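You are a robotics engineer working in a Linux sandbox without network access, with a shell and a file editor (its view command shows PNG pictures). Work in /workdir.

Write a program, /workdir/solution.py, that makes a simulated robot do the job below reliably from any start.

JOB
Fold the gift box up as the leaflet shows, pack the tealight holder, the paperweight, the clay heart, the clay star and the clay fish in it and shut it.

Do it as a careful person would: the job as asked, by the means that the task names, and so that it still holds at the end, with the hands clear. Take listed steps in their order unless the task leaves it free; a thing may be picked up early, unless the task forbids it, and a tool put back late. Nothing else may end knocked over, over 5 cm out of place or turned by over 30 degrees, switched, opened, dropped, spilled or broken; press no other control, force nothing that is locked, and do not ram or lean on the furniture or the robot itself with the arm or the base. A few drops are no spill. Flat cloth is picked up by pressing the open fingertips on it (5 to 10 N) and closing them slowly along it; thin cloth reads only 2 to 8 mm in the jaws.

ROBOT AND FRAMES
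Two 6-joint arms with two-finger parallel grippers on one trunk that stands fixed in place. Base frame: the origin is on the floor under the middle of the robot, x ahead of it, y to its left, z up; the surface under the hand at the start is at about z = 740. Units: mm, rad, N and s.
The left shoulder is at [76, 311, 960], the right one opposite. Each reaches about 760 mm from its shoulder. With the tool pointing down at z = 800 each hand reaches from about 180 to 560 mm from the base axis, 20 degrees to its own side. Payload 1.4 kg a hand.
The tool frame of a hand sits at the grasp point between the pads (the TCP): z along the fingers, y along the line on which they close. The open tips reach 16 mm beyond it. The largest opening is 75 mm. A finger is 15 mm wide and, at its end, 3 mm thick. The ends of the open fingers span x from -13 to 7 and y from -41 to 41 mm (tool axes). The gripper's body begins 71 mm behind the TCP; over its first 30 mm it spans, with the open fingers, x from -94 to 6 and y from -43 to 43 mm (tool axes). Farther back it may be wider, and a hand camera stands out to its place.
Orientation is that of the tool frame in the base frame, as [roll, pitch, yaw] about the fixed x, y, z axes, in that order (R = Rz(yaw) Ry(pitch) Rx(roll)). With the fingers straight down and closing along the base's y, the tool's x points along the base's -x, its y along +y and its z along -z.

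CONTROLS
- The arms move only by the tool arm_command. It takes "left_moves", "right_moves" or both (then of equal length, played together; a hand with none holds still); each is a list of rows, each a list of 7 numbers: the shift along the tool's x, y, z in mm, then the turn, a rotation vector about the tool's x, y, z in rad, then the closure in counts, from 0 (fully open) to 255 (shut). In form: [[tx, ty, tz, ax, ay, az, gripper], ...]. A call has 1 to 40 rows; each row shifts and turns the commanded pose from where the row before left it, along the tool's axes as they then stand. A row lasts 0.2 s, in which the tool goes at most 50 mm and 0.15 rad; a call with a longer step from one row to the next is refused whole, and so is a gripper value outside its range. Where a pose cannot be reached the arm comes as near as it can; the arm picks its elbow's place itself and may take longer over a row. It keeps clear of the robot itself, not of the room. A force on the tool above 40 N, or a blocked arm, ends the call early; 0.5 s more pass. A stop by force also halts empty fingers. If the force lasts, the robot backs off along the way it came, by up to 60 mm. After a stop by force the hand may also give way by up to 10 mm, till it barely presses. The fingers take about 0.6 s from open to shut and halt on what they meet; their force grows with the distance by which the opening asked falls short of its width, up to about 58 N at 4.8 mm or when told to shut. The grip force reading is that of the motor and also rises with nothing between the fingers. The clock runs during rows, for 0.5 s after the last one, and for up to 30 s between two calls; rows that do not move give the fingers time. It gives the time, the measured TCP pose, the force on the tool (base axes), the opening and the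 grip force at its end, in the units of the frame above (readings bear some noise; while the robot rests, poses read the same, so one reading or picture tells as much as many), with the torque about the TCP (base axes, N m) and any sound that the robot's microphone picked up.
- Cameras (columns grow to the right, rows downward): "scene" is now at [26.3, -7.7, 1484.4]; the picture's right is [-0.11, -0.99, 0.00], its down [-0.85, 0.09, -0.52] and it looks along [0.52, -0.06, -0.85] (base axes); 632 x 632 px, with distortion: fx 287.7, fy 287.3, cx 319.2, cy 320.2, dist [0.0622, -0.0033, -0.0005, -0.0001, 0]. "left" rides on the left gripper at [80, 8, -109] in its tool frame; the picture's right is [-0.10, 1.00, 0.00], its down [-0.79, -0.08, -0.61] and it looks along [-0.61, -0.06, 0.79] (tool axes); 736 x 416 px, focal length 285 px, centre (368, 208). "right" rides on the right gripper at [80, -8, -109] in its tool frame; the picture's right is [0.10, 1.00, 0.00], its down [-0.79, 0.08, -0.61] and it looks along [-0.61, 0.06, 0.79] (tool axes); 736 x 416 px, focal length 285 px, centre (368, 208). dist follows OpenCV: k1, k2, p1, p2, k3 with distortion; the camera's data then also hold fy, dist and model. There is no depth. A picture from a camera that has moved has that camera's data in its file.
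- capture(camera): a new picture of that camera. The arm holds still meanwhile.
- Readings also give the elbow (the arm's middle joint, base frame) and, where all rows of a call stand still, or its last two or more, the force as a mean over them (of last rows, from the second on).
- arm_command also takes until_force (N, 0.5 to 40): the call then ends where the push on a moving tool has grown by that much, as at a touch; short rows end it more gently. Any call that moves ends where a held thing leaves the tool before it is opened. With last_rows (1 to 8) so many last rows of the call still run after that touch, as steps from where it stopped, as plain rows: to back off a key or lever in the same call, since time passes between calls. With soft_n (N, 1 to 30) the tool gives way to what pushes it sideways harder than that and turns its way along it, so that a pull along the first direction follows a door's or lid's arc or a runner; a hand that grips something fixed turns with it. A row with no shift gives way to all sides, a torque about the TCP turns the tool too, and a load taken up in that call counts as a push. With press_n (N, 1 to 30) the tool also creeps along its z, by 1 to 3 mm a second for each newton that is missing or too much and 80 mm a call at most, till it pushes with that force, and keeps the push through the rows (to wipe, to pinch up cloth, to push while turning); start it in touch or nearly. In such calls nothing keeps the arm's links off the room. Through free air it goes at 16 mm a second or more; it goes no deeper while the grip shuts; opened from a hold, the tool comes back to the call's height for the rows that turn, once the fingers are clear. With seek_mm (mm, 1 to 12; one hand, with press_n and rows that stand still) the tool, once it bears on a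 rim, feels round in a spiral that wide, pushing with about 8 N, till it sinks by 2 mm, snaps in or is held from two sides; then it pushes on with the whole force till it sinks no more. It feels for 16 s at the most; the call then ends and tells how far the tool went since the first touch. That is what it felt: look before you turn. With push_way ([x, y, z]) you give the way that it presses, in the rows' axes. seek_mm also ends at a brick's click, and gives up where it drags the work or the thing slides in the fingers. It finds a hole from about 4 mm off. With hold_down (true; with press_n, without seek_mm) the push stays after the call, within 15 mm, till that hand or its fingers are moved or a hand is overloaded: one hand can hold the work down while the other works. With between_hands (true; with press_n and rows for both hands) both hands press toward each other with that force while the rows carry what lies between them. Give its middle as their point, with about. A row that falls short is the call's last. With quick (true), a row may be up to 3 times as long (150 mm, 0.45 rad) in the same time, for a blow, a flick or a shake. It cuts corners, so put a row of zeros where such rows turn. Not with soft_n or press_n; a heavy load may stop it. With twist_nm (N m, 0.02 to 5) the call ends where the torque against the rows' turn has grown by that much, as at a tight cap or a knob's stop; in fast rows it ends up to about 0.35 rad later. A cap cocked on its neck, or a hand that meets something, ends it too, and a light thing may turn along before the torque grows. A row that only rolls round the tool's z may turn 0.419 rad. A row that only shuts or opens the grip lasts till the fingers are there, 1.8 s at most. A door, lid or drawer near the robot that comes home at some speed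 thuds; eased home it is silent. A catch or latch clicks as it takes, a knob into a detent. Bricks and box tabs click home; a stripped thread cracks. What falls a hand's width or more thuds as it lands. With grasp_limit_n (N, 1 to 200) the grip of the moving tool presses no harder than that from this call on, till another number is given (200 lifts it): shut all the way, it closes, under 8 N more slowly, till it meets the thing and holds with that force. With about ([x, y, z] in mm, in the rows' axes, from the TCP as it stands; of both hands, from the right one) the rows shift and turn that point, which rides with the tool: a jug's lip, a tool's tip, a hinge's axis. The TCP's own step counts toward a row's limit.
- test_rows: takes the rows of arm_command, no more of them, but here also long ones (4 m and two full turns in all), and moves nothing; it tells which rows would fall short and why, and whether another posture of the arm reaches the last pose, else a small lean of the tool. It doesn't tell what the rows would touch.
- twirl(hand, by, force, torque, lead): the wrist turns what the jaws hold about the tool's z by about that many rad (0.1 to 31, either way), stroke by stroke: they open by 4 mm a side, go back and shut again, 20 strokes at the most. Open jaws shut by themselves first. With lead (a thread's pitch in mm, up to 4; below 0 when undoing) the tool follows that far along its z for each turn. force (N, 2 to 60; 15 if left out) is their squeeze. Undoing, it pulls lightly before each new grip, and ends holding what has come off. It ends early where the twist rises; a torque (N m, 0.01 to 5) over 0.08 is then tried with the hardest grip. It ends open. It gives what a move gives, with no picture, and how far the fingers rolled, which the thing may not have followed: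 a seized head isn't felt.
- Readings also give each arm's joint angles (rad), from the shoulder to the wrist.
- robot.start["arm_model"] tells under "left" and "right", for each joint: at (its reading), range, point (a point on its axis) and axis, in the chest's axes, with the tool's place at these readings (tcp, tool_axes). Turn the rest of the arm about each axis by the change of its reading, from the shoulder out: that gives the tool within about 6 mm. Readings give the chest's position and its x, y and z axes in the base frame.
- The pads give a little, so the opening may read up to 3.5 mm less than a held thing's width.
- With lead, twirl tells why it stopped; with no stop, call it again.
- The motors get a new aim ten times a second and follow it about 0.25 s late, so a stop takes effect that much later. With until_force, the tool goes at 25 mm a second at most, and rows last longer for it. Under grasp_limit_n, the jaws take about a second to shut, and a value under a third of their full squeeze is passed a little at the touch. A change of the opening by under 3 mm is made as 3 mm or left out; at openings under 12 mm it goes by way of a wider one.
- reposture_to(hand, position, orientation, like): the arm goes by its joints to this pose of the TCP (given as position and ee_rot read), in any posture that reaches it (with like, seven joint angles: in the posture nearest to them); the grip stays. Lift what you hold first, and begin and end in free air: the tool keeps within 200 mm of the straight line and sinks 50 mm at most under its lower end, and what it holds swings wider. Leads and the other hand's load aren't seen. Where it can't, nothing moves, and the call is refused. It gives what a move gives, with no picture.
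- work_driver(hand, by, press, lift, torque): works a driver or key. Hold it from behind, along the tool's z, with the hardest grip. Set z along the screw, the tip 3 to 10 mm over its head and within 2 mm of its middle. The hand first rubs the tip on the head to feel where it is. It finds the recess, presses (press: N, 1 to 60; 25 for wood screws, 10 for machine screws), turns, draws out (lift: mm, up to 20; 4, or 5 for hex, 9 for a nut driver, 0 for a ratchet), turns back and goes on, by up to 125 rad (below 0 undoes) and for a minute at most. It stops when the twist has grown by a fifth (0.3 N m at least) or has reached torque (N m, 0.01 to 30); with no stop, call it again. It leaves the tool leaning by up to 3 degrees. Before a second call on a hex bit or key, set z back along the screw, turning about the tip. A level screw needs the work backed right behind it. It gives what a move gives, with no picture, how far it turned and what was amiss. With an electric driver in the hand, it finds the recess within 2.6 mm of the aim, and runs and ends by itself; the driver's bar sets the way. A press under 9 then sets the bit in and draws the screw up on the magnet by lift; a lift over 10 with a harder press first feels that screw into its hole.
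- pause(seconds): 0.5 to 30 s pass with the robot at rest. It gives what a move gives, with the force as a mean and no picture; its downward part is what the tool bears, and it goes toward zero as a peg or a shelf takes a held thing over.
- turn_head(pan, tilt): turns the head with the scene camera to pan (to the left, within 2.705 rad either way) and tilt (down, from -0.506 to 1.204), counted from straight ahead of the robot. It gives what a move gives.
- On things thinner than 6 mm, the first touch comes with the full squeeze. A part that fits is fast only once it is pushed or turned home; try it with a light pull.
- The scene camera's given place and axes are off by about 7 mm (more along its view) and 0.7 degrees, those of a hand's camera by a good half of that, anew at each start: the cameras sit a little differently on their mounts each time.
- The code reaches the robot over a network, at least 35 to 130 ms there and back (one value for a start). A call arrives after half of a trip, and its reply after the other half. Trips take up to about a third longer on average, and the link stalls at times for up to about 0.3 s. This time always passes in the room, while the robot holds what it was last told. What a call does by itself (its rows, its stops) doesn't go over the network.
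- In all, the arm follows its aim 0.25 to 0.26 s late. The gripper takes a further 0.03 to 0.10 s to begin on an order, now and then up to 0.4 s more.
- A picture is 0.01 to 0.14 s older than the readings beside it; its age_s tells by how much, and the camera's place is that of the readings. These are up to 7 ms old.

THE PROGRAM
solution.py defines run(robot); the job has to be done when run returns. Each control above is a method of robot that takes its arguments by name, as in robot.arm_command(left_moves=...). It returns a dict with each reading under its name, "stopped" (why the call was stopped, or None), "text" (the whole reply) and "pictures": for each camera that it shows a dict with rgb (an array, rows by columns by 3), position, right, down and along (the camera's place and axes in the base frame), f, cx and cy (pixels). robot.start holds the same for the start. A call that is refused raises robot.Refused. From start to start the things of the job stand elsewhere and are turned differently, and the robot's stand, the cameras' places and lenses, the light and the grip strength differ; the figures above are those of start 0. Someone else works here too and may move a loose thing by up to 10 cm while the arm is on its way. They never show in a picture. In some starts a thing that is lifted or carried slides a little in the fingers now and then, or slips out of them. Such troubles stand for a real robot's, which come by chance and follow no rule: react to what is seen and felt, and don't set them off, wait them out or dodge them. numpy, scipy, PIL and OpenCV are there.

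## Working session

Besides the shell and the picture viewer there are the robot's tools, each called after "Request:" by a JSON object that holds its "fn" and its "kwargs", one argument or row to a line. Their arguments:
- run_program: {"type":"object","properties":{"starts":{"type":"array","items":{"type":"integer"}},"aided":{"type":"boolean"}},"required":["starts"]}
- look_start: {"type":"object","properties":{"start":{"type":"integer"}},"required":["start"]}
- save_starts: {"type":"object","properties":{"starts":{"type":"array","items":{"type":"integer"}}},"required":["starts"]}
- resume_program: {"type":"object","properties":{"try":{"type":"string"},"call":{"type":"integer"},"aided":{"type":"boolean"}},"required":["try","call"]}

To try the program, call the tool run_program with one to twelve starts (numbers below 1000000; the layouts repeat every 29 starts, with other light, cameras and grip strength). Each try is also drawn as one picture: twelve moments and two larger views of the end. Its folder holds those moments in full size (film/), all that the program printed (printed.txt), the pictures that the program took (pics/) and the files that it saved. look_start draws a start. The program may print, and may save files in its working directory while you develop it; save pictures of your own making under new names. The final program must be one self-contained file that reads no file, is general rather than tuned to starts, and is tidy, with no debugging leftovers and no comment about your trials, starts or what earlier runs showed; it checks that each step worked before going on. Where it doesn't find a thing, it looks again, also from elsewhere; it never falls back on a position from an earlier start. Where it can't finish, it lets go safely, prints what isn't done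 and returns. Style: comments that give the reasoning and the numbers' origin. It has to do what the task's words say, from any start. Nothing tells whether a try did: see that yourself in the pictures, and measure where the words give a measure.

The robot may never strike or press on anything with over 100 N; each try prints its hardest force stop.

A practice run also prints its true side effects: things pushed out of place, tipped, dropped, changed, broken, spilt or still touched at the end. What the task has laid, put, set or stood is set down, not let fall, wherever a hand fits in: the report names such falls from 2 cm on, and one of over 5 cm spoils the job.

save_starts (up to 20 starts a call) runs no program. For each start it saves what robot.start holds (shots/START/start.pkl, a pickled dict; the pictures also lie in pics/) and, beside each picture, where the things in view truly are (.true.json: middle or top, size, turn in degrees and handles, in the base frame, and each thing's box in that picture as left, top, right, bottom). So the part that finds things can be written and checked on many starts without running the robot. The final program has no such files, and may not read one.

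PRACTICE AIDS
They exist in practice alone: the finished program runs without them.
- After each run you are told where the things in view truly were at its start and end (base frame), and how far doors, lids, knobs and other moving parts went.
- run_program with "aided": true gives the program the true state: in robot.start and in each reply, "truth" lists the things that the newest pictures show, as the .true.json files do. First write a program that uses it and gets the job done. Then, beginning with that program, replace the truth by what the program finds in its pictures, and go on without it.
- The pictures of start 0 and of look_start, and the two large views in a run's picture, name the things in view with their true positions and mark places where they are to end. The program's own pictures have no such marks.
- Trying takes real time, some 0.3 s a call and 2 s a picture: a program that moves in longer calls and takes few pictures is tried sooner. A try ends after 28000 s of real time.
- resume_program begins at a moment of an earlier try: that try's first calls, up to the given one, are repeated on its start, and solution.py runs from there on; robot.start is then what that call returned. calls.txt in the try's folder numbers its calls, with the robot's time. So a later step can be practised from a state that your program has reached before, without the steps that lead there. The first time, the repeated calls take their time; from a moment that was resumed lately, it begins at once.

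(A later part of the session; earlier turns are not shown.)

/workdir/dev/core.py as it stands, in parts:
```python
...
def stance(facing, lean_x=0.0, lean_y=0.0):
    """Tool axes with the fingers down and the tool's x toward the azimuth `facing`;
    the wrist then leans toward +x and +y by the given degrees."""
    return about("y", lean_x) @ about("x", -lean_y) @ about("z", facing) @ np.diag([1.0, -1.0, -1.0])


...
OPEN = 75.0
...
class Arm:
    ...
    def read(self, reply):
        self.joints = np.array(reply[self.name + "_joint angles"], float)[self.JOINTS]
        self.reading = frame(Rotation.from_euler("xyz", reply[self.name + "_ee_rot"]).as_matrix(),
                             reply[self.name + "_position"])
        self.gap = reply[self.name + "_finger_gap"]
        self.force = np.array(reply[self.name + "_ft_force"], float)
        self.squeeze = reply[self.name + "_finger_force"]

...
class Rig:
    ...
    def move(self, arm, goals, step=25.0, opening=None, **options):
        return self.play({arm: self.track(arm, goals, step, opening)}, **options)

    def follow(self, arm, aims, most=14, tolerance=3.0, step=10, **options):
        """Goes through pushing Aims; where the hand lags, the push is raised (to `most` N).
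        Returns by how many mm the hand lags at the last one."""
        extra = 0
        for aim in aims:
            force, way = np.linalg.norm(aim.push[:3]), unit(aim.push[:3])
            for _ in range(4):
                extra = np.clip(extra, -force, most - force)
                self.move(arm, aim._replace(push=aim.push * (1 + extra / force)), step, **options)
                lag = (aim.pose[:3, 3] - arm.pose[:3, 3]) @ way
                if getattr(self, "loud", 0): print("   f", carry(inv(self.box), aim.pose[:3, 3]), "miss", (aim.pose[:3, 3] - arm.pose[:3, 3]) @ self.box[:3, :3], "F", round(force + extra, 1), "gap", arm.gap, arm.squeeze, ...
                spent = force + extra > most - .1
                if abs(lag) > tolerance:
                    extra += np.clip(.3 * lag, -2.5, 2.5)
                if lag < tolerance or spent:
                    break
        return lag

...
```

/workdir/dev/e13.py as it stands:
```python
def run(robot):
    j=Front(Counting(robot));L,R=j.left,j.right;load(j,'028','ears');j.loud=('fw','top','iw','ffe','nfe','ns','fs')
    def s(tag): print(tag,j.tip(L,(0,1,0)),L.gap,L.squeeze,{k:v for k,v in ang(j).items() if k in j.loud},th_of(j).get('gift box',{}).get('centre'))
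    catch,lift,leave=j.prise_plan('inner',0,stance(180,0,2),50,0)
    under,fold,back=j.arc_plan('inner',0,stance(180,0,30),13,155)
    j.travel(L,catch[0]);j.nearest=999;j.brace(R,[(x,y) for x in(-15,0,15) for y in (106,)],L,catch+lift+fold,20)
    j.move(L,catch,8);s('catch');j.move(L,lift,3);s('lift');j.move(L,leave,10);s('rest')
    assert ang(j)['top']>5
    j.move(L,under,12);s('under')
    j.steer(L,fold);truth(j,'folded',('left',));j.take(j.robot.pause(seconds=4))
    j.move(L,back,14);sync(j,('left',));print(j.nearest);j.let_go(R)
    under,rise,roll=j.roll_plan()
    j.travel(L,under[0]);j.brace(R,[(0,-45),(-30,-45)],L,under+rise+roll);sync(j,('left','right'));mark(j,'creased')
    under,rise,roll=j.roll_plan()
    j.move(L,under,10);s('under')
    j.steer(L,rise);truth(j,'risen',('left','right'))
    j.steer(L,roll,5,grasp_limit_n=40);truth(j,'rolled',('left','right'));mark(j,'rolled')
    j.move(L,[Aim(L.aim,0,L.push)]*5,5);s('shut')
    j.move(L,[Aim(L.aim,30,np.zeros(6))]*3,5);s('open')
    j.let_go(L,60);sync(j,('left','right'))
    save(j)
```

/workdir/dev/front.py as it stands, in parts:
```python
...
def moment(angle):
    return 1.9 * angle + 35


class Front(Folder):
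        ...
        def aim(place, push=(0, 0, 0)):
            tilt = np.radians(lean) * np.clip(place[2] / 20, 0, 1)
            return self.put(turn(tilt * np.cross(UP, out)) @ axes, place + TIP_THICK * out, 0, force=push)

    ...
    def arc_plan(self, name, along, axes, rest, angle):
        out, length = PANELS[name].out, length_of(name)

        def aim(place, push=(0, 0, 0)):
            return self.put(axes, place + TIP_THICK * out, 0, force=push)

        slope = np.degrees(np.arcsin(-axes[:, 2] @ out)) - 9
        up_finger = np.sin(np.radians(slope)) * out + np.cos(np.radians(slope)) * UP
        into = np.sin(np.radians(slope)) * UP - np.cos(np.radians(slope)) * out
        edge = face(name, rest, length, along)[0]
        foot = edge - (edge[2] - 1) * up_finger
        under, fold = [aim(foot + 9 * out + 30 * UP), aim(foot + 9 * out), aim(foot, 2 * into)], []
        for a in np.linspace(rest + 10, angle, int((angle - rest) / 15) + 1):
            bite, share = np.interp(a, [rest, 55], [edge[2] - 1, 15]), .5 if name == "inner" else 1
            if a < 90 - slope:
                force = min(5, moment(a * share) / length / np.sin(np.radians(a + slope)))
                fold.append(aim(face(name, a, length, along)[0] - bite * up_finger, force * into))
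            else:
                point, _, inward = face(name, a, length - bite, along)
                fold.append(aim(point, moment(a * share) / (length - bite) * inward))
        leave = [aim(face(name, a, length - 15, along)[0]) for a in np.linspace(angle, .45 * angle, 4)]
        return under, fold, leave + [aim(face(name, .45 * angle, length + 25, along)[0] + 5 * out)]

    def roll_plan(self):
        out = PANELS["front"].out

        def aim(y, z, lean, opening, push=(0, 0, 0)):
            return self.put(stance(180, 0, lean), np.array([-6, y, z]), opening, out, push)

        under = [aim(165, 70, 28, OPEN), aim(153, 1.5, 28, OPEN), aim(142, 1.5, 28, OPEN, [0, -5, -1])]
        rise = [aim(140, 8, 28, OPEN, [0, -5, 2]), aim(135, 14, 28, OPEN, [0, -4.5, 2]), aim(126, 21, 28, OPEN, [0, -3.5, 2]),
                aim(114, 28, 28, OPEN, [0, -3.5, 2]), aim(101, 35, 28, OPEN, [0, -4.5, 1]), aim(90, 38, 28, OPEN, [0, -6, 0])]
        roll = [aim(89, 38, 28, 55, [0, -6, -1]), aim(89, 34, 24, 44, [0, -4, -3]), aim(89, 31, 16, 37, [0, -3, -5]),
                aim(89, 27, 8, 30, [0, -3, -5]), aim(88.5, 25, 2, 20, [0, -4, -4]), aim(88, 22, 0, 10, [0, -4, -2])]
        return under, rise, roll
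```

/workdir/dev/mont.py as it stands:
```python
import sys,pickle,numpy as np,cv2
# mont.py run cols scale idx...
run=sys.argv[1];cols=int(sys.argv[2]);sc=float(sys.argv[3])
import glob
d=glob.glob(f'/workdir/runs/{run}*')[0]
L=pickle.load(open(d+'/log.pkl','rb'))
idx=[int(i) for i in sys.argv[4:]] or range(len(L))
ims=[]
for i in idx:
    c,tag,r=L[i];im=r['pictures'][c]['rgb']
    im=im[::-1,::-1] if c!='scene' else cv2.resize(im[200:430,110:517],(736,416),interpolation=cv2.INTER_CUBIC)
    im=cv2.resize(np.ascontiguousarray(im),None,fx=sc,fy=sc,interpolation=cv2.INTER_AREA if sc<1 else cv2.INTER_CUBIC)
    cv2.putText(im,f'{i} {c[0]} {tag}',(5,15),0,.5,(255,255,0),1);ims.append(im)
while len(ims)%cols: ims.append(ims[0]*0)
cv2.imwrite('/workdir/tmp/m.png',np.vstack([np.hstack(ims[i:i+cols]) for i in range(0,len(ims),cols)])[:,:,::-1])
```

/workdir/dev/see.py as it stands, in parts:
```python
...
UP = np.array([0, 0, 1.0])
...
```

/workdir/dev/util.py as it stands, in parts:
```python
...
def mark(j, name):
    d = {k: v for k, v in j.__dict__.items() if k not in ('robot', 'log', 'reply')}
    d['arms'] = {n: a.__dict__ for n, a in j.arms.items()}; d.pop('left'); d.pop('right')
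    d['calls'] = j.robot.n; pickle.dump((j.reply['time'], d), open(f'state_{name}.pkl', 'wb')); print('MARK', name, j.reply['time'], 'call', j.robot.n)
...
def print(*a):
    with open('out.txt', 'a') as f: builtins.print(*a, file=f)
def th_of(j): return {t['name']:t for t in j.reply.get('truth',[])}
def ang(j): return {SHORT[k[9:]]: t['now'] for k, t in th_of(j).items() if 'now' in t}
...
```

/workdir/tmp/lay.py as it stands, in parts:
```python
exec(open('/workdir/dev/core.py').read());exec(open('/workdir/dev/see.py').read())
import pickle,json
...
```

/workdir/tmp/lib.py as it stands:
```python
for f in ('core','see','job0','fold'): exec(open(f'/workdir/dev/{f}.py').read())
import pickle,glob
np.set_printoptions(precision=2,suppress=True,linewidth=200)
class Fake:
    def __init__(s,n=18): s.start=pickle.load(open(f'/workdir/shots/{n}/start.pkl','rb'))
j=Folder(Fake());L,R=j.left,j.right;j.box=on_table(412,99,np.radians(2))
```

Request:
{"fn": "resume_program", "kwargs": {
  "try": "runs/028_start18",
  "call": 198,
  "aided": true
}}

```text
start 18: the program ran to its end; ended at 661 s after 60 calls; force stops 0; side effects: gift is still touched; picture: runs/037_start18/film.png
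truly, at the start (base frame, mm): gift box middle [412.0, 99.0, 741.0], turned -178.0 degrees; tealight holder middle [312.0, -414.0, 749.0], turned 127.0 degrees; gift box inside top [412.0, 97.0, 743.0], turned -178.0 degrees; paperweight middle [535.0, -299.0, 749.0], turned -63.0 degrees; clay heart middle [388.0, 496.0, 748.0], turned 177.0 degrees; clay star middle [292.0, 346.0, 748.0], turned -171.0 degrees; clay fish middle [554.0, 331.0, 748.0], turned 111.0 degrees; gift box right lid wing middle [307.0, -127.0, 741.0], turned to 0.0 degrees (shut 90.0, open 0.0); gift box right back ear middle [294.0, -17.0, 741.0], turned to 0.0 degrees (shut 90.0, open 0.0); gift box lid middle [419.0, -121.0, 741.0], turned to 0.0 degrees (shut 90.0, open 0.0); gift box back wall middle [416.0, -14.0, 741.0], turned to -0.0 degrees (shut 90.0, open 0.0); gift box lid flap middle [422.0, -223.0, 741.0], turned to 0.0 degrees (shut 90.0, open 0.0); gift box right side middle [290.0, 95.0, 741.0], turned to 0.0 degrees (shut 90.0, open 0.0); gift box left lid wing middle [531.0, -120.0, 741.0], turned to 0.0 degrees (shut 90.0, open 0.0); gift box left back ear middle [538.0, -9.0, 741.0], turned to 0.0 degrees (shut 90.0, open 0.0); gift box left side middle [534.0, 102.0, 741.0], turned to 0.0 degrees (shut 90.0, open 0.0)
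truly, at the end (base frame, mm): gift box middle [386.0, 57.0, 741.0], turned 180.0 degrees; gift box inside top [386.0, 55.0, 743.0], turned 180.0 degrees; clay heart middle [388.0, 496.0, 748.0], turned 177.0 degrees; clay star middle [292.0, 346.0, 748.0], turned -171.0 degrees; clay fish middle [554.0, 331.0, 748.0], turned 111.0 degrees; gift box back wall middle [386.0, -56.0, 741.0], turned to 0.1 degrees (shut 90.0, open 0.0); gift box left back ear middle [465.0, -26.0, 776.0], turned to 90.0 degrees (shut 90.0, open 0.0); gift box right back ear middle [307.0, -27.0, 775.0], turned to 89.8 degrees (shut 90.0, open 0.0); gift box right front ear middle [307.0, 143.0, 776.0], turned to 84.5 degrees (shut 90.0, open 0.0); gift box left front ear middle [464.0, 141.0, 776.0], turned to 87.9 degrees (shut 90.0, open 0.0); gift box front wall middle [386.0, 169.0, 742.0], turned to 0.0 degrees (shut 90.0, open 0.0); gift box left side middle [491.0, 57.0, 765.0], turned to 68.8 degrees (shut 90.0, open 0.0); gift box wall top middle [386.0, 198.0, 742.0], turned to 6.8 degrees (shut 90.0, open 0.0); gift box right side middle [280.0, 57.0, 765.0], turned to 69.3 degrees (shut 90.0, open 0.0); gift box inner wall middle [386.0, 226.0, 745.0], turned to -1.5 degrees (shut 90.0, open 0.0); gift box lid middle [385.0, -163.0, 742.0], turned to -0.1 degrees (shut 90.0, open 0.0)
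truly, parts that move: gift box right lid wing turns from 90 (shut) to 0 (open) degrees: 0 at the start, 0 to 0.2 on the way, 0.2 at the end; gift box right back ear turns from 90 (shut) to 0 (open) degrees: 0 at the start, 0 to 89.9 on the way, 89.8 at the end; gift box lid turns from 90 (shut) to 0 (open) degrees: 0 at the start, -0.1 to 0 on the way, -0.1 at the end; gift box back wall turns from 90 (shut) to 0 (open) degrees: -0 at the start, -0.1 to 0.1 on the way, 0.1 at the end; gift box lid flap turns from 90 (shut) to 0 (open) degrees: 0 at the start, 0 to 0.2 on the way, 0.2 at the end; gift box right side turns from 90 (shut) to 0 (open) degrees: 0 at the start, 0 to 69.4 on the way, 69.3 at the end; gift box left lid wing turns from 90 (shut) to 0 (open) degrees: 0 at the start, 0 to 0.2 on the way, 0.2 at the end; gift box left back ear turns from 90 (shut) to 0 (open) degrees: 0 at the start, 0 to 90.1 on the way, 90 at the end
```

```bash
cd /workdir && dev/o;  python dev/mont.py 037 2 0.7
```

```text
12:55
brace 2 (-15, 106) (-30, -15, 33, array([  9.,  72.,  19., 105.,  32.]))
catch [  0.9 198.4  -0.1] 0.0 38.7 {'iw': 0.1, 'fw': 0.0, 'top': 0.2, 'nfe': 84.5, 'ffe': 88.0, 'ns': 69.4, 'fs': 68.9} [386.0, 57.0, 742.0]
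lift [  1.  184.4  37.4] 0.0 38.8 {'fw': 0.9, 'iw': 14.2, 'top': 27.6, 'nfe': 84.5, 'ffe': 88.0, 'ns': 69.4, 'fs': 68.9} [386.0, 57.0, 742.0]
rest [  1.4 203.6  40.8] 0.0 38.5 {'fw': 0.1, 'top': 7.8, 'iw': -1.1, 'nfe': 84.5, 'ffe': 88.0, 'ns': 69.4, 'fs': 68.9} [386.0, 57.0, 742.0]
under [  2.2 182.4   8.6] 0.0 38.5 {'iw': -1.6, 'fw': 0.1, 'top': 6.7, 'nfe': 84.5, 'ffe': 88.0, 'ns': 69.4, 'fs': 68.9} [386.0, 57.0, 742.0]
   s [  0.9 187.9   9.4] miss [ 0.6  8.  -2.4] F [ 0.  -1.6  0.6] gap 0.0 38.9 {'iw': -1.6, 'fw': 0.1, 'top': 6.7, 'nfe': 84.5, 'ffe': 88.0, 'ns': 69.4, 'fs': 68.9} [386.0, 57.0, 742.0]
   s [  0.9 187.9   9.4] miss [ 0.1  4.6 -1.3] F [-0.1 -0.3  0.6] gap 0.0 38.4 {'iw': -1.6, 'fw': 0.1, 'top': 6.7, 'nfe': 84.5, 'ffe': 88.0, 'ns': 69.4, 'fs': 68.9} [386.0, 57.0, 742.0]
   s [  0.9 181.2  19.7] miss [-1.4  1.3  0.1] F [-0.1  0.5  0.7] gap 0.0 38.5 {'iw': -1.6, 'fw': 0.1, 'top': 6.7, 'nfe': 84.5, 'ffe': 88.0, 'ns': 69.4, 'fs': 68.9} [386.0, 57.0, 742.0]
   s [  0.9 171.8  28. ] miss [-1.6 -0.3 -0.8] F [-0.3  0.7  0.9] gap 0.0 38.8 {'fw': 0.1, 'iw': -1.6, 'top': 6.7, 'nfe': 84.5, 'ffe': 88.0, 'ns': 69.4, 'fs': 68.9} [386.0, 57.0, 742.0]
   s [  0.9 160.8  35. ] miss [ 0.2  0.8 -1.8] F [-0.4  0.4  0.8] gap 0.0 38.5 {'fw': 0.1, 'iw': -1.6, 'top': 6.7, 'nfe': 84.5, 'ffe': 88.0, 'ns': 69.4, 'fs': 68.9} [386.0, 57.0, 742.0]
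   s [  0.9 151.7  38.5] miss [ 1.8  4.7 -3. ] F [-0.3 -1.1  0.1] gap 0.0 38.2 {'fw': 0.1, 'top': 6.7, 'iw': -1.6, 'nfe': 84.5, 'ffe': 88.0, 'ns': 69.4, 'fs': 68.9} [386.0, 57.0, 742.0]
   s [  0.9 142.6  39.7] miss [ 1.9  3.1 -0.8] F [-0.2 -0.9 -1.2] gap 0.0 38.8 {'fw': 0.1, 'top': 6.7, 'iw': -1.6, 'nfe': 84.5, 'ffe': 88.0, 'ns': 69.4, 'fs': 68.9} [386.0, 57.0, 742.0]
   s [  0.9 133.6  38.5] miss [-0.1 -0.3  1.9] F [-0.  -0.6 -2.3] gap 0.0 38.1 {'fw': 0.1, 'top': 6.7, 'iw': -1.6, 'nfe': 84.5, 'ffe': 88.0, 'ns': 69.4, 'fs': 68.9} [386.0, 57.0, 742.0]
   s [  0.9 125.2  35.2] miss [ 0.3 -2.7  4. ] F [-0.1 -0.3 -3. ] gap 0.0 38.6 {'fw': 0.1, 'top': 6.7, 'iw': -1.6, 'nfe': 84.5, 'ffe': 88.0, 'ns': 69.4, 'fs': 68.9} [386.0, 57.0, 742.0]
   s [  0.9 117.9  30. ] miss [ 2.5 -4.2  5.6] F [-0.2  0.1 -3.3] gap 0.0 38.6 {'fw': 0.1, 'top': 6.7, 'iw': -1.6, 'nfe': 84.5, 'ffe': 88.0, 'ns': 69.4, 'fs': 68.9} [386.0, 57.0, 742.0]
   s [  0.9 117.9  30. ] miss [ 0.2 -2.3  5.2] F [-0.1 -0.2 -2.2] gap 0.0 38.6 {'fw': 0.1, 'top': 6.7, 'iw': -1.6, 'nfe': 84.5, 'ffe': 88.0, 'ns': 69.4, 'fs': 68.9} [386.0, 57.0, 742.0]
   s [  0.9 112.3  23.3] miss [ 0.6 -4.2  3.4] F [-0.2  0.8 -2.1] gap 0.0 38.4 {'fw': 0.1, 'top': 6.7, 'iw': -1.6, 'nfe': 84.5, 'ffe': 88.0, 'ns': 69.4, 'fs': 68.9} [386.0, 57.0, 742.0]
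 T folded ([386.0, 57.0, 742.0], -180.0, 0) {'top': 6.7, 'iw': -1.6, 'nfe': 84.5, 'ffe': 88.0, 'ns': 69.4, 'fs': 68.9, 'nbe': 89.8, 'fbe': 90.1}
 T  ([386.0, 57.0, 742.0], 180.0, 0) {'top': 6.7, 'nfe': 84.5, 'iw': -1.6, 'ffe': 88.0, 'ns': 69.4, 'fs': 68.9, 'nbe': 89.8, 'fbe': 90.1}
12.76954111624734
brace 29 (0, -45) (30, -15, 33, array([ 45.,  82.,  37., 160.,  41.]))
 T  ([386.0, 57.0, 741.0], 180.0, 0) {'fbe': 90.1, 'nbe': 89.8, 'top': 6.8, 'iw': -1.5, 'nfe': 84.5, 'fs': 68.8, 'ffe': 88.0}
MARK creased 631.9 call 227
under [ -5.7 121.    9.7] 75.0 0.0 {'fw': 0.0, 'top': 6.8, 'nfe': 84.5, 'ffe': 88.0, 'iw': -1.5, 'fs': 68.8} [386.0, 57.0, 741.0]
   s [ -5.1 106.9  25.6] miss [ -2.8  22.  -12.5] F [ 0. -5.  2.] gap 75.0 0.0 {'fw': 0.0, 'top': 6.8, 'nfe': 84.5, 'ffe': 88.0, 'iw': -1.5, 'fs': 68.8} [386.0, 57.0, 741.0]
   s [ -5.1 106.9  25.6] miss [-0.9 11.  -6.7] F [-0.2 -1.5  1.2] gap 75.0 0.0 {'fw': 0.0, 'top': 6.8, 'nfe': 84.5, 'iw': -1.5, 'ffe': 88.0, 'fs': 68.8} [386.0, 57.0, 741.0]
   s [ -5.1 106.9  25.6] miss [-0.4  4.1 -3.6] F [-0.2  0.1  0.5] gap 75.0 0.0 {'fw': 0.0, 'top': 6.8, 'iw': -1.5, 'nfe': 84.5, 'ffe': 88.0, 'fs': 68.8} [386.0, 57.0, 741.0]
   s [ -5.1 101.9  31.6] miss [ 1.9 -2.8  2.7] F [-0.1  1.  -0.1] gap 75.0 0.1 {'fw': 0.0, 'top': 6.8, 'iw': -1.5, 'nfe': 84.5, 'ffe': 88.0, 'fs': 68.8} [386.0, 57.0, 741.0]
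   s [-5.1 92.9 38.6] miss [ 1.1 -4.9  3.5] F [-0.   1.7  0.3] gap 75.0 0.1 {'fw': 0.0, 'top': 6.8, 'nfe': 84.5, 'iw': -1.5, 'ffe': 88.0, 'fs': 68.8} [386.0, 57.0, 741.0]
   s [-5.1 92.9 38.6] miss [-0.3 -2.4  1. ] F [0.  1.1 0.8] gap 75.0 0.0 {'fw': 0.0, 'top': 6.8, 'nfe': 84.5, 'ffe': 88.0, 'iw': -1.5, 'fs': 68.8} [386.0, 57.0, 741.0]
   s [-5.1 80.9 45.6] miss [ 0.8 -0.3  0.6] F [-0.   0.7  0.8] gap 75.0 0.0 {'fw': 0.0, 'nfe': 84.5, 'top': 6.8, 'ffe': 88.0, 'iw': -1.5, 'fs': 68.8} [386.0, 57.0, 741.0]
   s [-5.1 67.9 52.6] miss [-1.7  2.6  0.4] F [ 0.  -0.3 -0. ] gap 75.0 0.1 {'fw': 0.0, 'nfe': 84.5, 'ffe': 88.0, 'top': 6.8, 'fs': 68.8, 'iw': -1.5} [386.0, 57.0, 741.0]
   s [-5.1 56.9 55.6] miss [ 0.7  5.7 -1.3] F [-0.2 -1.2 -0.6] gap 75.0 0.0 {'nfe': 84.5, 'fw': 0.0, 'ffe': 88.0, 'top': 6.8, 'fs': 68.8, 'ns': 69.3} [386.0, 57.0, 741.0]
 T risen ([386.0, 57.0, 741.0], 180.0, 0) {'fbe': 90.1, 'nfe': 84.5, 'nbe': 89.8, 'ffe': 88.0, 'top': 6.8, 'fs': 68.8, 'ns': 69.3}
   s [-5.1 64.7 50.9] miss [ -2.3  24.4 -11.2] F [ 0. -6. -1.] gap 54.6 0.0 {'nfe': 84.5, 'ffe': 88.0, 'fw': 0.0, 'fs': 68.8, 'top': 6.8, 'ns': 69.3} [386.0, 57.0, 741.0]
   s [-5.1 64.7 50.9] miss [ 0.6  8.7 -3.7] F [-0.1 -1.9 -1. ] gap 54.6 0.1 {'nfe': 84.5, 'fw': 0.0, 'ffe': 88.0, 'top': 6.8, 'fs': 68.8, 'ns': 69.3} [386.0, 57.0, 741.0]
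   s [-5.1 64.7 50.9] miss [-0.5  3.4 -1.5] F [-0.  -0.5 -1.1] gap 54.6 0.1 {'fw': 0.0, 'nfe': 84.5, 'ffe': 88.0, 'top': 6.8, 'fs': 68.8, 'ns': 69.3} [386.0, 57.0, 741.0]
   s [-5.1 68.9 42.9] miss [  2.6 -11.8   7. ] F [-0.   2.1 -3.1] gap 43.6 0.0 {'fw': 0.0, 'nfe': 84.5, 'top': 6.8, 'ffe': 88.0, 'iw': -1.5, 'fs': 68.8} [386.0, 57.0, 741.0]
   s [-5.1 68.9 42.9] miss [ 1.5 -5.3  5.1] F [-0.   0.6 -2.2] gap 43.6 0.1 {'fw': 0.0, 'nfe': 84.5, 'top': 6.8, 'ffe': 88.0, 'iw': -1.5, 'fs': 68.8} [386.0, 57.0, 741.0]
   s [-5.1 68.9 42.9] miss [ 0.5 -2.1  4.3] F [-0.1  0.1 -1.4] gap 43.6 0.1 {'fw': 0.0, 'nfe': 84.5, 'ffe': 88.0, 'top': 6.8, 'iw': -1.5, 'fs': 68.8} [386.0, 57.0, 741.0]
   s [-5.1 71.2 36.1] miss [ 3.7 -7.3  3.8] F [-0.2  1.2 -2.4] gap 36.6 0.1 {'fw': 0.0, 'nfe': 84.5, 'top': 6.8, 'ffe': 88.0, 'iw': -1.5, 'fs': 68.8} [386.0, 57.0, 741.0]
   s [-5.1 71.2 36.1] miss [ 0.6 -3.1  3. ] F [ 0.   0.3 -1.9] gap 36.6 0.0 {'fw': 0.0, 'nfe': 84.5, 'top': 6.8, 'ffe': 88.0, 'iw': -1.5, 'fs': 68.8} [386.0, 57.0, 741.0]
   s [-5.1 74.1 29.1] miss [ 0.   0.2 -0.4] F [-0.1  0.1 -1.3] gap 29.5 0.0 {'fw': 0.0, 'nfe': 84.5, 'top': 6.8, 'ffe': 88.0, 'iw': -1.5, 'fs': 68.8} [386.0, 57.0, 741.0]
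   s [-5.1 78.5 25.3] miss [-2.2  6.6 -1.8] F [-0.  -0.9 -0.4] gap 19.6 0.0 {'fw': 0.0, 'nfe': 84.5, 'ffe': 88.0, 'top': 6.8, 'iw': -1.5, 'fs': 68.8} [386.0, 57.0, 741.0]
   s [-5.1 78.5 25.3] miss [-2.   3.3 -1.9] F [-0.1 -0.2 -0.5] gap 19.6 0.0 {'fw': 0.0, 'nfe': 84.5, 'top': 6.8, 'ffe': 88.0, 'iw': -1.5, 'fs': 68.8} [386.0, 57.0, 741.0]
   s [-5.1 83.  22. ] miss [-1.6  1.8 -3.7] F [-0.2  0.2  1.1] gap 13.3 0.0 {'fw': 0.0, 'top': 6.8, 'nfe': 84.5, 'ffe': 87.9, 'iw': -1.5, 'fs': 68.8} [386.0, 57.0, 741.0]
 T rolled ([386.0, 57.0, 741.0], 180.0, 0) {'top': 6.8, 'nfe': 84.5, 'ffe': 87.9, 'fbe': 90.0, 'nbe': 89.8, 'iw': -1.5, 'fs': 68.8}
MARK rolled 656.1 call 253
shut [-5.2 81.7 25.2] 0.0 38.5 {'fw': 0.0, 'top': 6.8, 'nfe': 84.5, 'ffe': 87.9, 'iw': -1.5, 'fs': 68.8} [386.0, 57.0, 741.0]
open [-4.3 96.6 24.5] 30.0 0.0 {'fw': 0.0, 'top': 6.8, 'nfe': 84.5, 'ffe': 87.9, 'iw': -1.5, 'fs': 68.8} [386.0, 57.0, 741.0]
 T  ([386.0, 57.0, 741.0], 180.0, 0) {'fbe': 90.0, 'nbe': 89.8, 'nfe': 84.5, 'ffe': 87.9, 'fs': 68.8, 'top': 6.8, 'ns': 69.3}
```

```bash
cd /workdir && python - <<'E'
s=open('dev/front.py').read()
s=s.replace('''        foot = edge - (edge[2] - 1) * up_finger
        under, fold = [aim(foot + 9 * out + 30 * UP), aim(foot + 9 * out), aim(foot, 2 * into)], []''','''        foot = edge - edge[2] * up_finger
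        under, fold = [aim(foot + 12 * out + 30 * UP), aim(foot + 12 * out), aim(foot + 12 * out, -4 * UP),
                       aim(foot, -2 * out - 4 * UP), aim(foot, -6 * out - 4 * UP), aim(foot, -5 * out)], []''')
s=s.replace("[edge[2] - 1, 15]","[edge[2], 15]")
s=s.replace("force = min(5, moment(a * share) / length / np.sin(np.radians(a + slope)))","force = np.clip(1.3 * moment(a * share) / length / np.sin(np.radians(a + slope)), 4, 5.5)")
s=s.replace("aim(153, 1.5, 28, OPEN), aim(142, 1.5, 28, OPEN, [0, -5, -1])]","aim(155, 1.5, 28, OPEN), aim(155, 1.5, 28, OPEN, [0, 0, -4]),\n                 aim(142, 1.5, 28, OPEN, [0, -2, -4]), aim(142, 1.5, 28, OPEN, [0, -7, -4]), aim(142, 1.5, 28, OPEN, [0, -6, 0])]")
open('dev/front.py','w').write(s)
s=open('dev/core.py').read()
s=s.replace('''th_of(self).get("gift box", {}).get("centre"))  # DEV
                spent = np''','''th_of(self).get("gift box", {}).get("centre", "") if "box" in self.loud else "")  # DEV
                spent = np''').replace('''"gap", arm.gap, arm.squeeze, {k: v for k, v in ang(self).items() if k in self.loud}, th_of(self).get("gift box", {}).get("centre", "")''','''arm.gap, arm.squeeze, " ".join(f"{k}={ang(self).get(k)}" for k in self.loud), th_of(self).get("gift box", {}).get("centre", "")''')
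open('dev/core.py','w').write(s)
s=open('dev/e13.py').read()
s=s.replace("stance(180,0,2),50,0)","stance(180,0,2),58,0)").replace("13,155)","10,155)").replace("stance(180,0,30)","stance(180,0,26)")
s=s.replace("j.loud=('fw','top','iw','ffe','nfe','ns','fs')","j.loud=('fw','top','iw')")
s=s.replace("    j.move(L,under,12);s('under')\n","    mark(j,'prised');j.move(L,under,9);s('under')\n")
s=s.replace("print(j.nearest);","print(j.nearest);assert j.angles['top']>20;")
s=s.replace("mark(j,'creased')","mark(j,'creased');j.loud+=('ffe','fs')")
open('dev/e13.py','w').write(s)
E
dev/mk.sh core.py see.py job0.py fold.py front.py util.py e13.py
```

```text
(no output)
```

Request:
{"fn": "resume_program", "kwargs": {
  "try": "runs/028_start18",
  "call": 198,
  "aided": true
}}

```text
start 18: the program ran to its end; ended at 664 s after 59 calls; force stops 0; side effects: gift is still touched; picture: runs/038_start18/film.png
truly, at the start (base frame, mm): gift box middle [412.0, 99.0, 741.0], turned -178.0 degrees; tealight holder middle [312.0, -414.0, 749.0], turned 127.0 degrees; gift box inside top [412.0, 97.0, 743.0], turned -178.0 degrees; paperweight middle [535.0, -299.0, 749.0], turned -63.0 degrees; clay heart middle [388.0, 496.0, 748.0], turned 177.0 degrees; clay star middle [292.0, 346.0, 748.0], turned -171.0 degrees; clay fish middle [554.0, 331.0, 748.0], turned 111.0 degrees; gift box right lid wing middle [307.0, -127.0, 741.0], turned to 0.0 degrees (shut 90.0, open 0.0); gift box right back ear middle [294.0, -17.0, 741.0], turned to 0.0 degrees (shut 90.0, open 0.0); gift box lid middle [419.0, -121.0, 741.0], turned to 0.0 degrees (shut 90.0, open 0.0); gift box back wall middle [416.0, -14.0, 741.0], turned to -0.0 degrees (shut 90.0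, open 0.0); gift box lid flap middle [422.0, -223.0, 741.0], turned to 0.0 degrees (shut 90.0, open 0.0); gift box right side middle [290.0, 95.0, 741.0], turned to 0.0 degrees (shut 90.0, open 0.0); gift box left lid wing middle [531.0, -120.0, 741.0], turned to 0.0 degrees (shut 90.0, open 0.0); gift box left back ear middle [538.0, -9.0, 741.0], turned to 0.0 degrees (shut 90.0, open 0.0); gift box left side middle [534.0, 102.0, 741.0], turned to 0.0 degrees (shut 90.0, open 0.0)
truly, at the end (base frame, mm): gift box middle [386.0, 50.0, 741.0], turned -180.0 degrees; gift box inside top [386.0, 48.0, 743.0], turned -180.0 degrees; clay star middle [292.0, 346.0, 748.0], turned -171.0 degrees; clay fish middle [554.0, 331.0, 748.0], turned 111.0 degrees; gift box inner wall middle [385.0, 137.0, 806.0], turned to 1.6 degrees (shut 90.0, open 0.0); gift box wall top middle [385.0, 160.0, 788.0], turned to 80.2 degrees (shut 90.0, open 0.0); gift box back wall middle [386.0, -62.0, 742.0], turned to 0.2 degrees (shut 90.0, open 0.0); gift box front wall middle [385.0, 150.0, 764.0], turned to 59.7 degrees (shut 90.0, open 0.0); gift box left back ear middle [466.0, -33.0, 776.0], turned to 90.0 degrees (shut 90.0, open 0.0); gift box right back ear middle [306.0, -34.0, 776.0], turned to 89.8 degrees (shut 90.0, open 0.0); gift box right front ear middle [306.0, 132.0, 776.0], turned to 90.9 degrees (shut 90.0, open 0.0); gift box left front ear middle [464.0, 133.0, 776.0], turned to 91.0 degrees (shut 90.0, open 0.0); gift box left side middle [492.0, 51.0, 765.0], turned to 67.6 degrees (shut 90.0, open 0.0); gift box right side middle [280.0, 50.0, 765.0], turned to 67.9 degrees (shut 90.0, open 0.0); gift box lid middle [387.0, -169.0, 742.0], turned to -0.2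 degrees (shut 90.0, open 0.0); gift box left lid wing middle [498.0, -172.0, 742.0], turned to 0.2 degrees (shut 90.0, open 0.0)
truly, parts that move: gift box right lid wing turns from 90 (shut) to 0 (open) degrees: 0 at the start, 0 to 0.2 on the way, 0.2 at the end; gift box right back ear turns from 90 (shut) to 0 (open) degrees: 0 at the start, 0 to 89.9 on the way, 89.8 at the end; gift box lid turns from 90 (shut) to 0 (open) degrees: 0 at the start, -0.2 to 0 on the way, -0.2 at the end; gift box back wall turns from 90 (shut) to 0 (open) degrees: -0 at the start, -0.1 to 0.2 on the way, 0.2 at the end; gift box lid flap turns from 90 (shut) to 0 (open) degrees: 0 at the start, 0 to 0.2 on the way, 0.2 at the end; gift box right side turns from 90 (shut) to 0 (open) degrees: 0 at the start, 0 to 69.4 on the way, 67.9 at the end; gift box left lid wing turns from 90 (shut) to 0 (open) degrees: 0 at the start, 0 to 0.2 on the way, 0.2 at the end; gift box left back ear turns from 90 (shut) to 0 (open) degrees: 0 at the start, 0 to 90.1 on the way, 90 at the end
```

```bash
cd /workdir && dev/o;  python dev/mont.py 038 2 0.7
```

```text
12:58
brace 1 (-15, 106) (-30, -15, 33, array([  9.,  67.,  19., 105.,  32.]))
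catch [  0.7 198.4   0.1] 0.0 38.7 {'iw': 0.1, 'fw': 0.0, 'top': 0.2} [386.0, 57.0, 742.0]
lift [ -0.1 179.2  42.4] 0.0 37.5 {'fw': 0.1, 'iw': 14.1, 'top': 36.5} [386.0, 57.0, 742.0]
rest [  1.3 204.6  44.7] 0.0 38.5 {'fw': 0.1, 'top': 12.9, 'iw': -1.0} [386.0, 57.0, 742.0]
MARK prised 600.2 call 204
under [  1.2 194.9   1.5] 0.0 38.3 {'iw': -0.4, 'fw': 0.1, 'top': 12.8} [386.0, 57.0, 742.0]
   s [  0.9 189.9   7.9] miss [-2.  -3.4 -0.7] F [ 0.  -3.8  1.2] 0.0 38.6 fw=0.1 top=17.8 iw=2.2 
   s [  0.9 183.6  18.2] miss [-2.3 -3.9 -1.2] F [-0.1 -4.4  0.8] 0.0 38.3 fw=0.1 top=26.5 iw=6.9 
   s [  0.9 174.5  26.6] miss [-2.3 -4.8 -2.8] F [-0.2 -5.2  0.2] 0.0 39.2 fw=0.1 top=35.4 iw=11.7 
   s [  0.9 174.5  26.6] miss [-2.2 -2.5 -4.5] F [-0.2 -6.2 -0.9] 0.0 38.8 fw=0.1 top=38.0 iw=12.4 
   s [  0.9 163.4  33.9] miss [-0.5  8.6 -2.8] F [-0.2 -6.9 -2.3] 0.0 38.0 fw=0.1 top=63.7 iw=12.3 
   s [  0.9 163.4  33.9] miss [-0.1  6.7 -1.4] F [-0.3 -5.6 -2.4] 0.0 38.5 fw=0.1 top=63.5 iw=10.2 
   s [  0.9 163.4  33.9] miss [ 0.   6.2 -0.9] F [-0.4 -4.5 -2.2] 0.0 38.6 fw=0.1 top=63.2 iw=9.9 
   s [  0.9 152.7  38.3] miss [ 0.  -2.3  3.2] F [-0.4 -2.8 -2.5] 0.0 38.6 fw=0.1 top=65.0 iw=9.8 
   s [  0.9 143.4  39.7] miss [ 0.4 -5.1  4.8] F [-0.5 -3.5 -2.7] 0.0 38.4 fw=0.1 top=74.4 iw=9.7 
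   s [  0.9 143.4  39.7] miss [ 0.5 -3.1  4.4] F [-0.6 -4.  -1.8] 0.0 38.5 fw=0.1 top=78.3 iw=9.7 
   s [  0.9 134.2  38.7] miss [ 1.3 -0.3  3.4] F [-0.6 -4.4 -1.9] 0.0 38.9 fw=0.1 top=97.9 iw=9.7 
   s [  0.9 125.5  35.4] miss [2.  0.8 2.3] F [-0.6 -4.  -2.2] 0.0 38.4 fw=0.1 top=113.5 iw=9.7 
   s [  0.9 118.1  30.2] miss [ 2.2 -1.2  1.1] F [-0.5 -3.1 -2.7] 0.0 39.5 fw=0.1 top=123.6 iw=9.7 
   s [  0.9 112.3  23.3] miss [ 1.9 -1.6  0.6] F [-0.4 -2.3 -3.7] 0.0 38.6 fw=0.1 top=136.5 iw=9.7 
 T folded ([386.0, 57.0, 742.0], 180.0, 0) {'iw': 9.7, 'top': 136.5, 'nfe': 86.3, 'ffe': 88.0, 'ns': 69.3, 'fs': 68.9, 'nbe': 89.8, 'fbe': 90.1}
 T  ([386.0, 56.0, 742.0], 180.0, 0) {'top': 79.1, 'iw': 1.5, 'nfe': 84.9, 'ffe': 88.0, 'ns': 69.3, 'fs': 68.8, 'nbe': 89.8, 'fbe': 90.1}
12.319536647116308
brace 29 (0, -45) (30, -15, 33, array([ 45.,  82.,  37., 159.,  41.]))
 T  ([386.0, 57.0, 741.0], 180.0, 0) {'iw': 1.5, 'fbe': 90.1, 'nbe': 89.8, 'top': 79.1, 'nfe': 84.9, 'ffe': 88.0, 'fs': 68.8}
MARK creased 635.0 call 229
under [ -4.1 141.4   1.4] 75.0 0.2 {'iw': 1.4, 'fw': 0.1, 'top': 79.1, 'ffe': 88.0, 'fs': 68.8} [386.0, 57.0, 741.0]
   s [ -5.1 106.9  25.6] miss [-2.3 -1.1  1.8] F [ 0. -5.  2.] 75.0 0.5 fw=5.0 top=79.1 iw=1.4 ffe=88.0 fs=68.8 
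   s [ -5.1 101.9  31.6] miss [-1.9 -4.8  3. ] F [-0.3 -4.5  2.5] 75.0 0.1 fw=10.6 top=79.1 iw=1.4 ffe=88.0 fs=68.8 
   s [-5.1 92.9 38.6] miss [ -1.9 -10.9   5.2] F [-0.5 -4.1  3. ] 75.0 0.5 fw=17.2 top=79.1 iw=1.4 ffe=88.0 fs=68.8 
   s [-5.1 92.9 38.6] miss [-1.7 -9.4  2.1] F [-0.8 -5.7  3.5] 75.0 0.1 fw=20.4 top=79.1 iw=1.4 ffe=88.0 fs=68.8 
   s [-5.1 92.9 38.6] miss [-1.1 -7.  -0.2] F [-0.9 -7.2  3.2] 75.0 0.3 fw=23.5 top=79.1 iw=1.4 ffe=88.0 fs=68.8 
   s [-5.1 80.9 45.6] miss [-0.6 -7.3 -2.9] F [-0.9 -8.6  2.6] 75.0 0.2 fw=37.9 top=79.1 iw=1.4 ffe=87.9 fs=68.8 
   s [-5.1 80.9 45.6] miss [-0.6 -4.1 -6.7] F [ -0.8 -10.3   1.1] 75.0 0.1 fw=43.6 top=79.1 iw=1.4 ffe=87.9 fs=68.8 
   s [-5.1 80.9 45.6] miss [-0.6 -4.4 -6.4] F [ -0.4 -10.   -0.5] 75.0 0.1 fw=43.5 top=79.1 iw=1.4 ffe=87.9 fs=68.8 
   s [-5.1 67.9 52.6] miss [ -0.8   3.7 -13.9] F [ -0.2 -10.5  -2.5] 75.0 0.1 fw=73.6 top=73.4 iw=0.6 ffe=95.7 fs=68.8 
   s [-5.1 56.9 55.6] miss [  0.4  19.2 -14.5] F [  0.2 -10.9  -5. ] 75.0 0.0 fw=106.7 top=62.7 iw=-0.4 ffe=147.5 fs=64.5 
 T risen ([385.0, 50.0, 741.0], -180.0, 0) {'top': 62.7, 'fw': 106.8, 'fbe': 90.0, 'nbe': 89.8, 'nfe': 147.5, 'ffe': 147.5, 'fs': 64.4}
   s [-5.1 64.7 50.9] miss [ -0.3  20.2 -14.7] F [ 0. -6. -1.] 55.4 0.1 fw=108.6 top=62.9 iw=-0.5 ffe=148.2 fs=61.3 
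   s [-5.1 64.7 50.9] miss [ -1.   17.9 -13.4] F [ 0.2 -3.2 -2.5] 55.0 0.1 fw=108.5 top=62.9 iw=-0.5 ffe=147.8 fs=61.1 
   s [-5.1 64.7 50.9] miss [ -2.1  15.3 -13.1] F [ 0.4 -0.8 -3.8] 54.8 0.1 fw=107.1 top=62.6 iw=-0.5 ffe=145.6 fs=60.3 
   s [-5.1 68.9 42.9] miss [ -1.7   3.5 -16.1] F [ 0.4  1.9 -6.7] 42.4 0.0 fw=92.9 top=63.3 iw=-0.2 ffe=124.7 fs=60.0 
   s [-5.1 71.2 36.1] miss [ -2.5   7.2 -18.7] F [  0.6   0.9 -10.8] 36.0 0.0 fw=96.9 top=66.6 iw=-0.1 ffe=136.2 fs=65.2 
   s [-5.1 74.1 29.1] miss [ -1.1  14.9 -22.4] F [  0.6  -0.7 -11.6] 30.1 0.7 fw=102.7 top=65.4 iw=1.0 ffe=149.0 fs=71.7 
   s [-5.1 78.5 25.3] miss [ -1.8  17.6 -26.3] F [  0.7  -2.3 -10.7] 20.1 0.1 fw=102.9 top=66.4 iw=0.3 ffe=150.4 fs=72.4 
   s [-5.1 83.  22. ] miss [ -2.   25.9 -29.9] F [ 0.8 -2.6 -8.8] 10.3 0.1 fw=102.5 top=67.7 iw=0.3 ffe=151.5 fs=72.8 
 T rolled ([386.0, 50.0, 741.0], -180.0, 0) {'top': 67.7, 'fw': 102.5, 'fbe': 90.0, 'nbe': 89.8, 'nfe': 151.6, 'ffe': 151.6, 'fs': 72.8}
MARK rolled 658.4 call 252
shut [-2.4 54.  52.1] 0.0 30.6 {'iw': -0.1, 'top': 70.4, 'fw': 101.6, 'ffe': 153.1, 'fs': 73.8} [386.0, 50.0, 741.0]
open [-3.  63.3 53. ] 29.5 0.1 {'iw': -2.8, 'top': 78.9, 'fw': 96.0, 'ffe': 149.1, 'fs': 72.8} [386.0, 50.0, 741.0]
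 T  ([386.0, 50.0, 741.0], -180.0, 0) {'iw': 1.6, 'top': 80.2, 'fw': 59.7, 'fbe': 90.0, 'nbe': 89.8, 'nfe': 90.9, 'ffe': 91.0, 'fs': 67.6}
```

```bash
cd /workdir
cat tmp/lay.py; cat tmp/f1.py; python tmp/lay.py
```

```text
exec(open('/workdir/dev/core.py').read());exec(open('/workdir/dev/see.py').read())
import pickle,json
ims=[];c=4.5
xs,ys=np.arange(900,80,-c),np.arange(600,-620,-c)
for n in range(29):
    s=pickle.load(open(f'/workdir/shots/{n}/start.pkl','rb'));v=View(s['pictures']['scene'])
    im=np.nan_to_num(table_map(v,s['pictures']['scene']['rgb'].astype(np.float32),xs,ys)).astype(np.uint8).copy()
    px=lambda p:(int((600-p[1])/c),int((900-p[0])/c))
    for p in carry(on_table(420,80,0),OUTLINE): im[px(p)[::-1]]=(255,255,0)
    for t in json.load(open(f'/workdir/shots/{n}/pics/000_scene.true.json'))['things']:
        if not t['name'].startswith('gift'): cv2.circle(im,px(t['centre']),6,(255,0,255),1)
    cv2.putText(im,str(n),(3,14),0,.5,(255,0,0),2);ims.append(im)
ims.append(ims[0]*0)
cv2.imwrite('/workdir/tmp/m.png',np.vstack([np.hstack(ims[i:i+6]) for i in range(0,30,6)])[:,:,::-1])
exec(open('/workdir/tmp/lib.py').read())
import json
print(L.limits.round(2), L.points.round(0), L.tool[:3,3])
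def feas(arm,hinge,out,Ln,facing,lean,tmax=38):
    hinge,out=np.array(hinge,float),np.array(out,float);sp=np.cross(out,UP)
    A=turn(np.radians(lean)*out)@stance(facing);r=[]
    for t,g,D in ((0,Ln+18,14),(tmax,Ln+8,14),(28,10,40)):
        a=j.put(turn(np.radians(t)*sp)@A,hinge-D*out+CARD*UP,g,-out);q,m=arm.solve(a.pose)
        q2=q+arm.wind_up(q,np.r_[0,0,-24,0,0,0]);r.append(min(arm.room(a.pose),(q2-arm.limits[:,0]).min(),(arm.limits[:,1]-q2).min(),q2[2]-.3))
    return min(r)
P={'ns':((-96.5,0,0),(-1,0,0),51,(90,270),(-50,0,50),1),'fs':((96.5,0,0),(1,0,0),51,(90,270),(-50,0,50),1),
 'nw':((-92.3,-235,0),(-1,0,0),43,(90,270),(0,),1),'fw':((92.3,-235,0),(1,0,0),43,(90,270),(0,),1),
 'flap':((0,-300.8,0),(0,-1,0),43,(0,180),(-40,0),0),'iw':((0,141,0),(0,1,0),52,(0,180),(0,),0)}
for n in range(29):
    t=json.load(open(f'/workdir/shots/{n}/pics/000_scene.true.json'))['things'][0]
    j.box=on_table(*t['centre'][:2],np.radians(t['yaw']-180));s=f"{n} {t['centre'][0]:.0f} {t['centre'][1]:.0f} {(t['yaw'])%360-180:.0f} "
    for k,(h,o,Ln,fs,offs,ax) in P.items():
        best=max((feas(arm,np.array(h)+off*np.eye(3)[ax],o,Ln,f,le)-abs(le)*.001,arm.name[0],f,le,off) for arm in (L,R) for f in fs for le in (-25,0,25) for off in offs if not (ax and (f==90)!=(arm is L)))
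        s+=f' | {k} {best[0]:.2f} {best[1]}{best[2]} {best[3]} {best[4]}'
    print(s)
```

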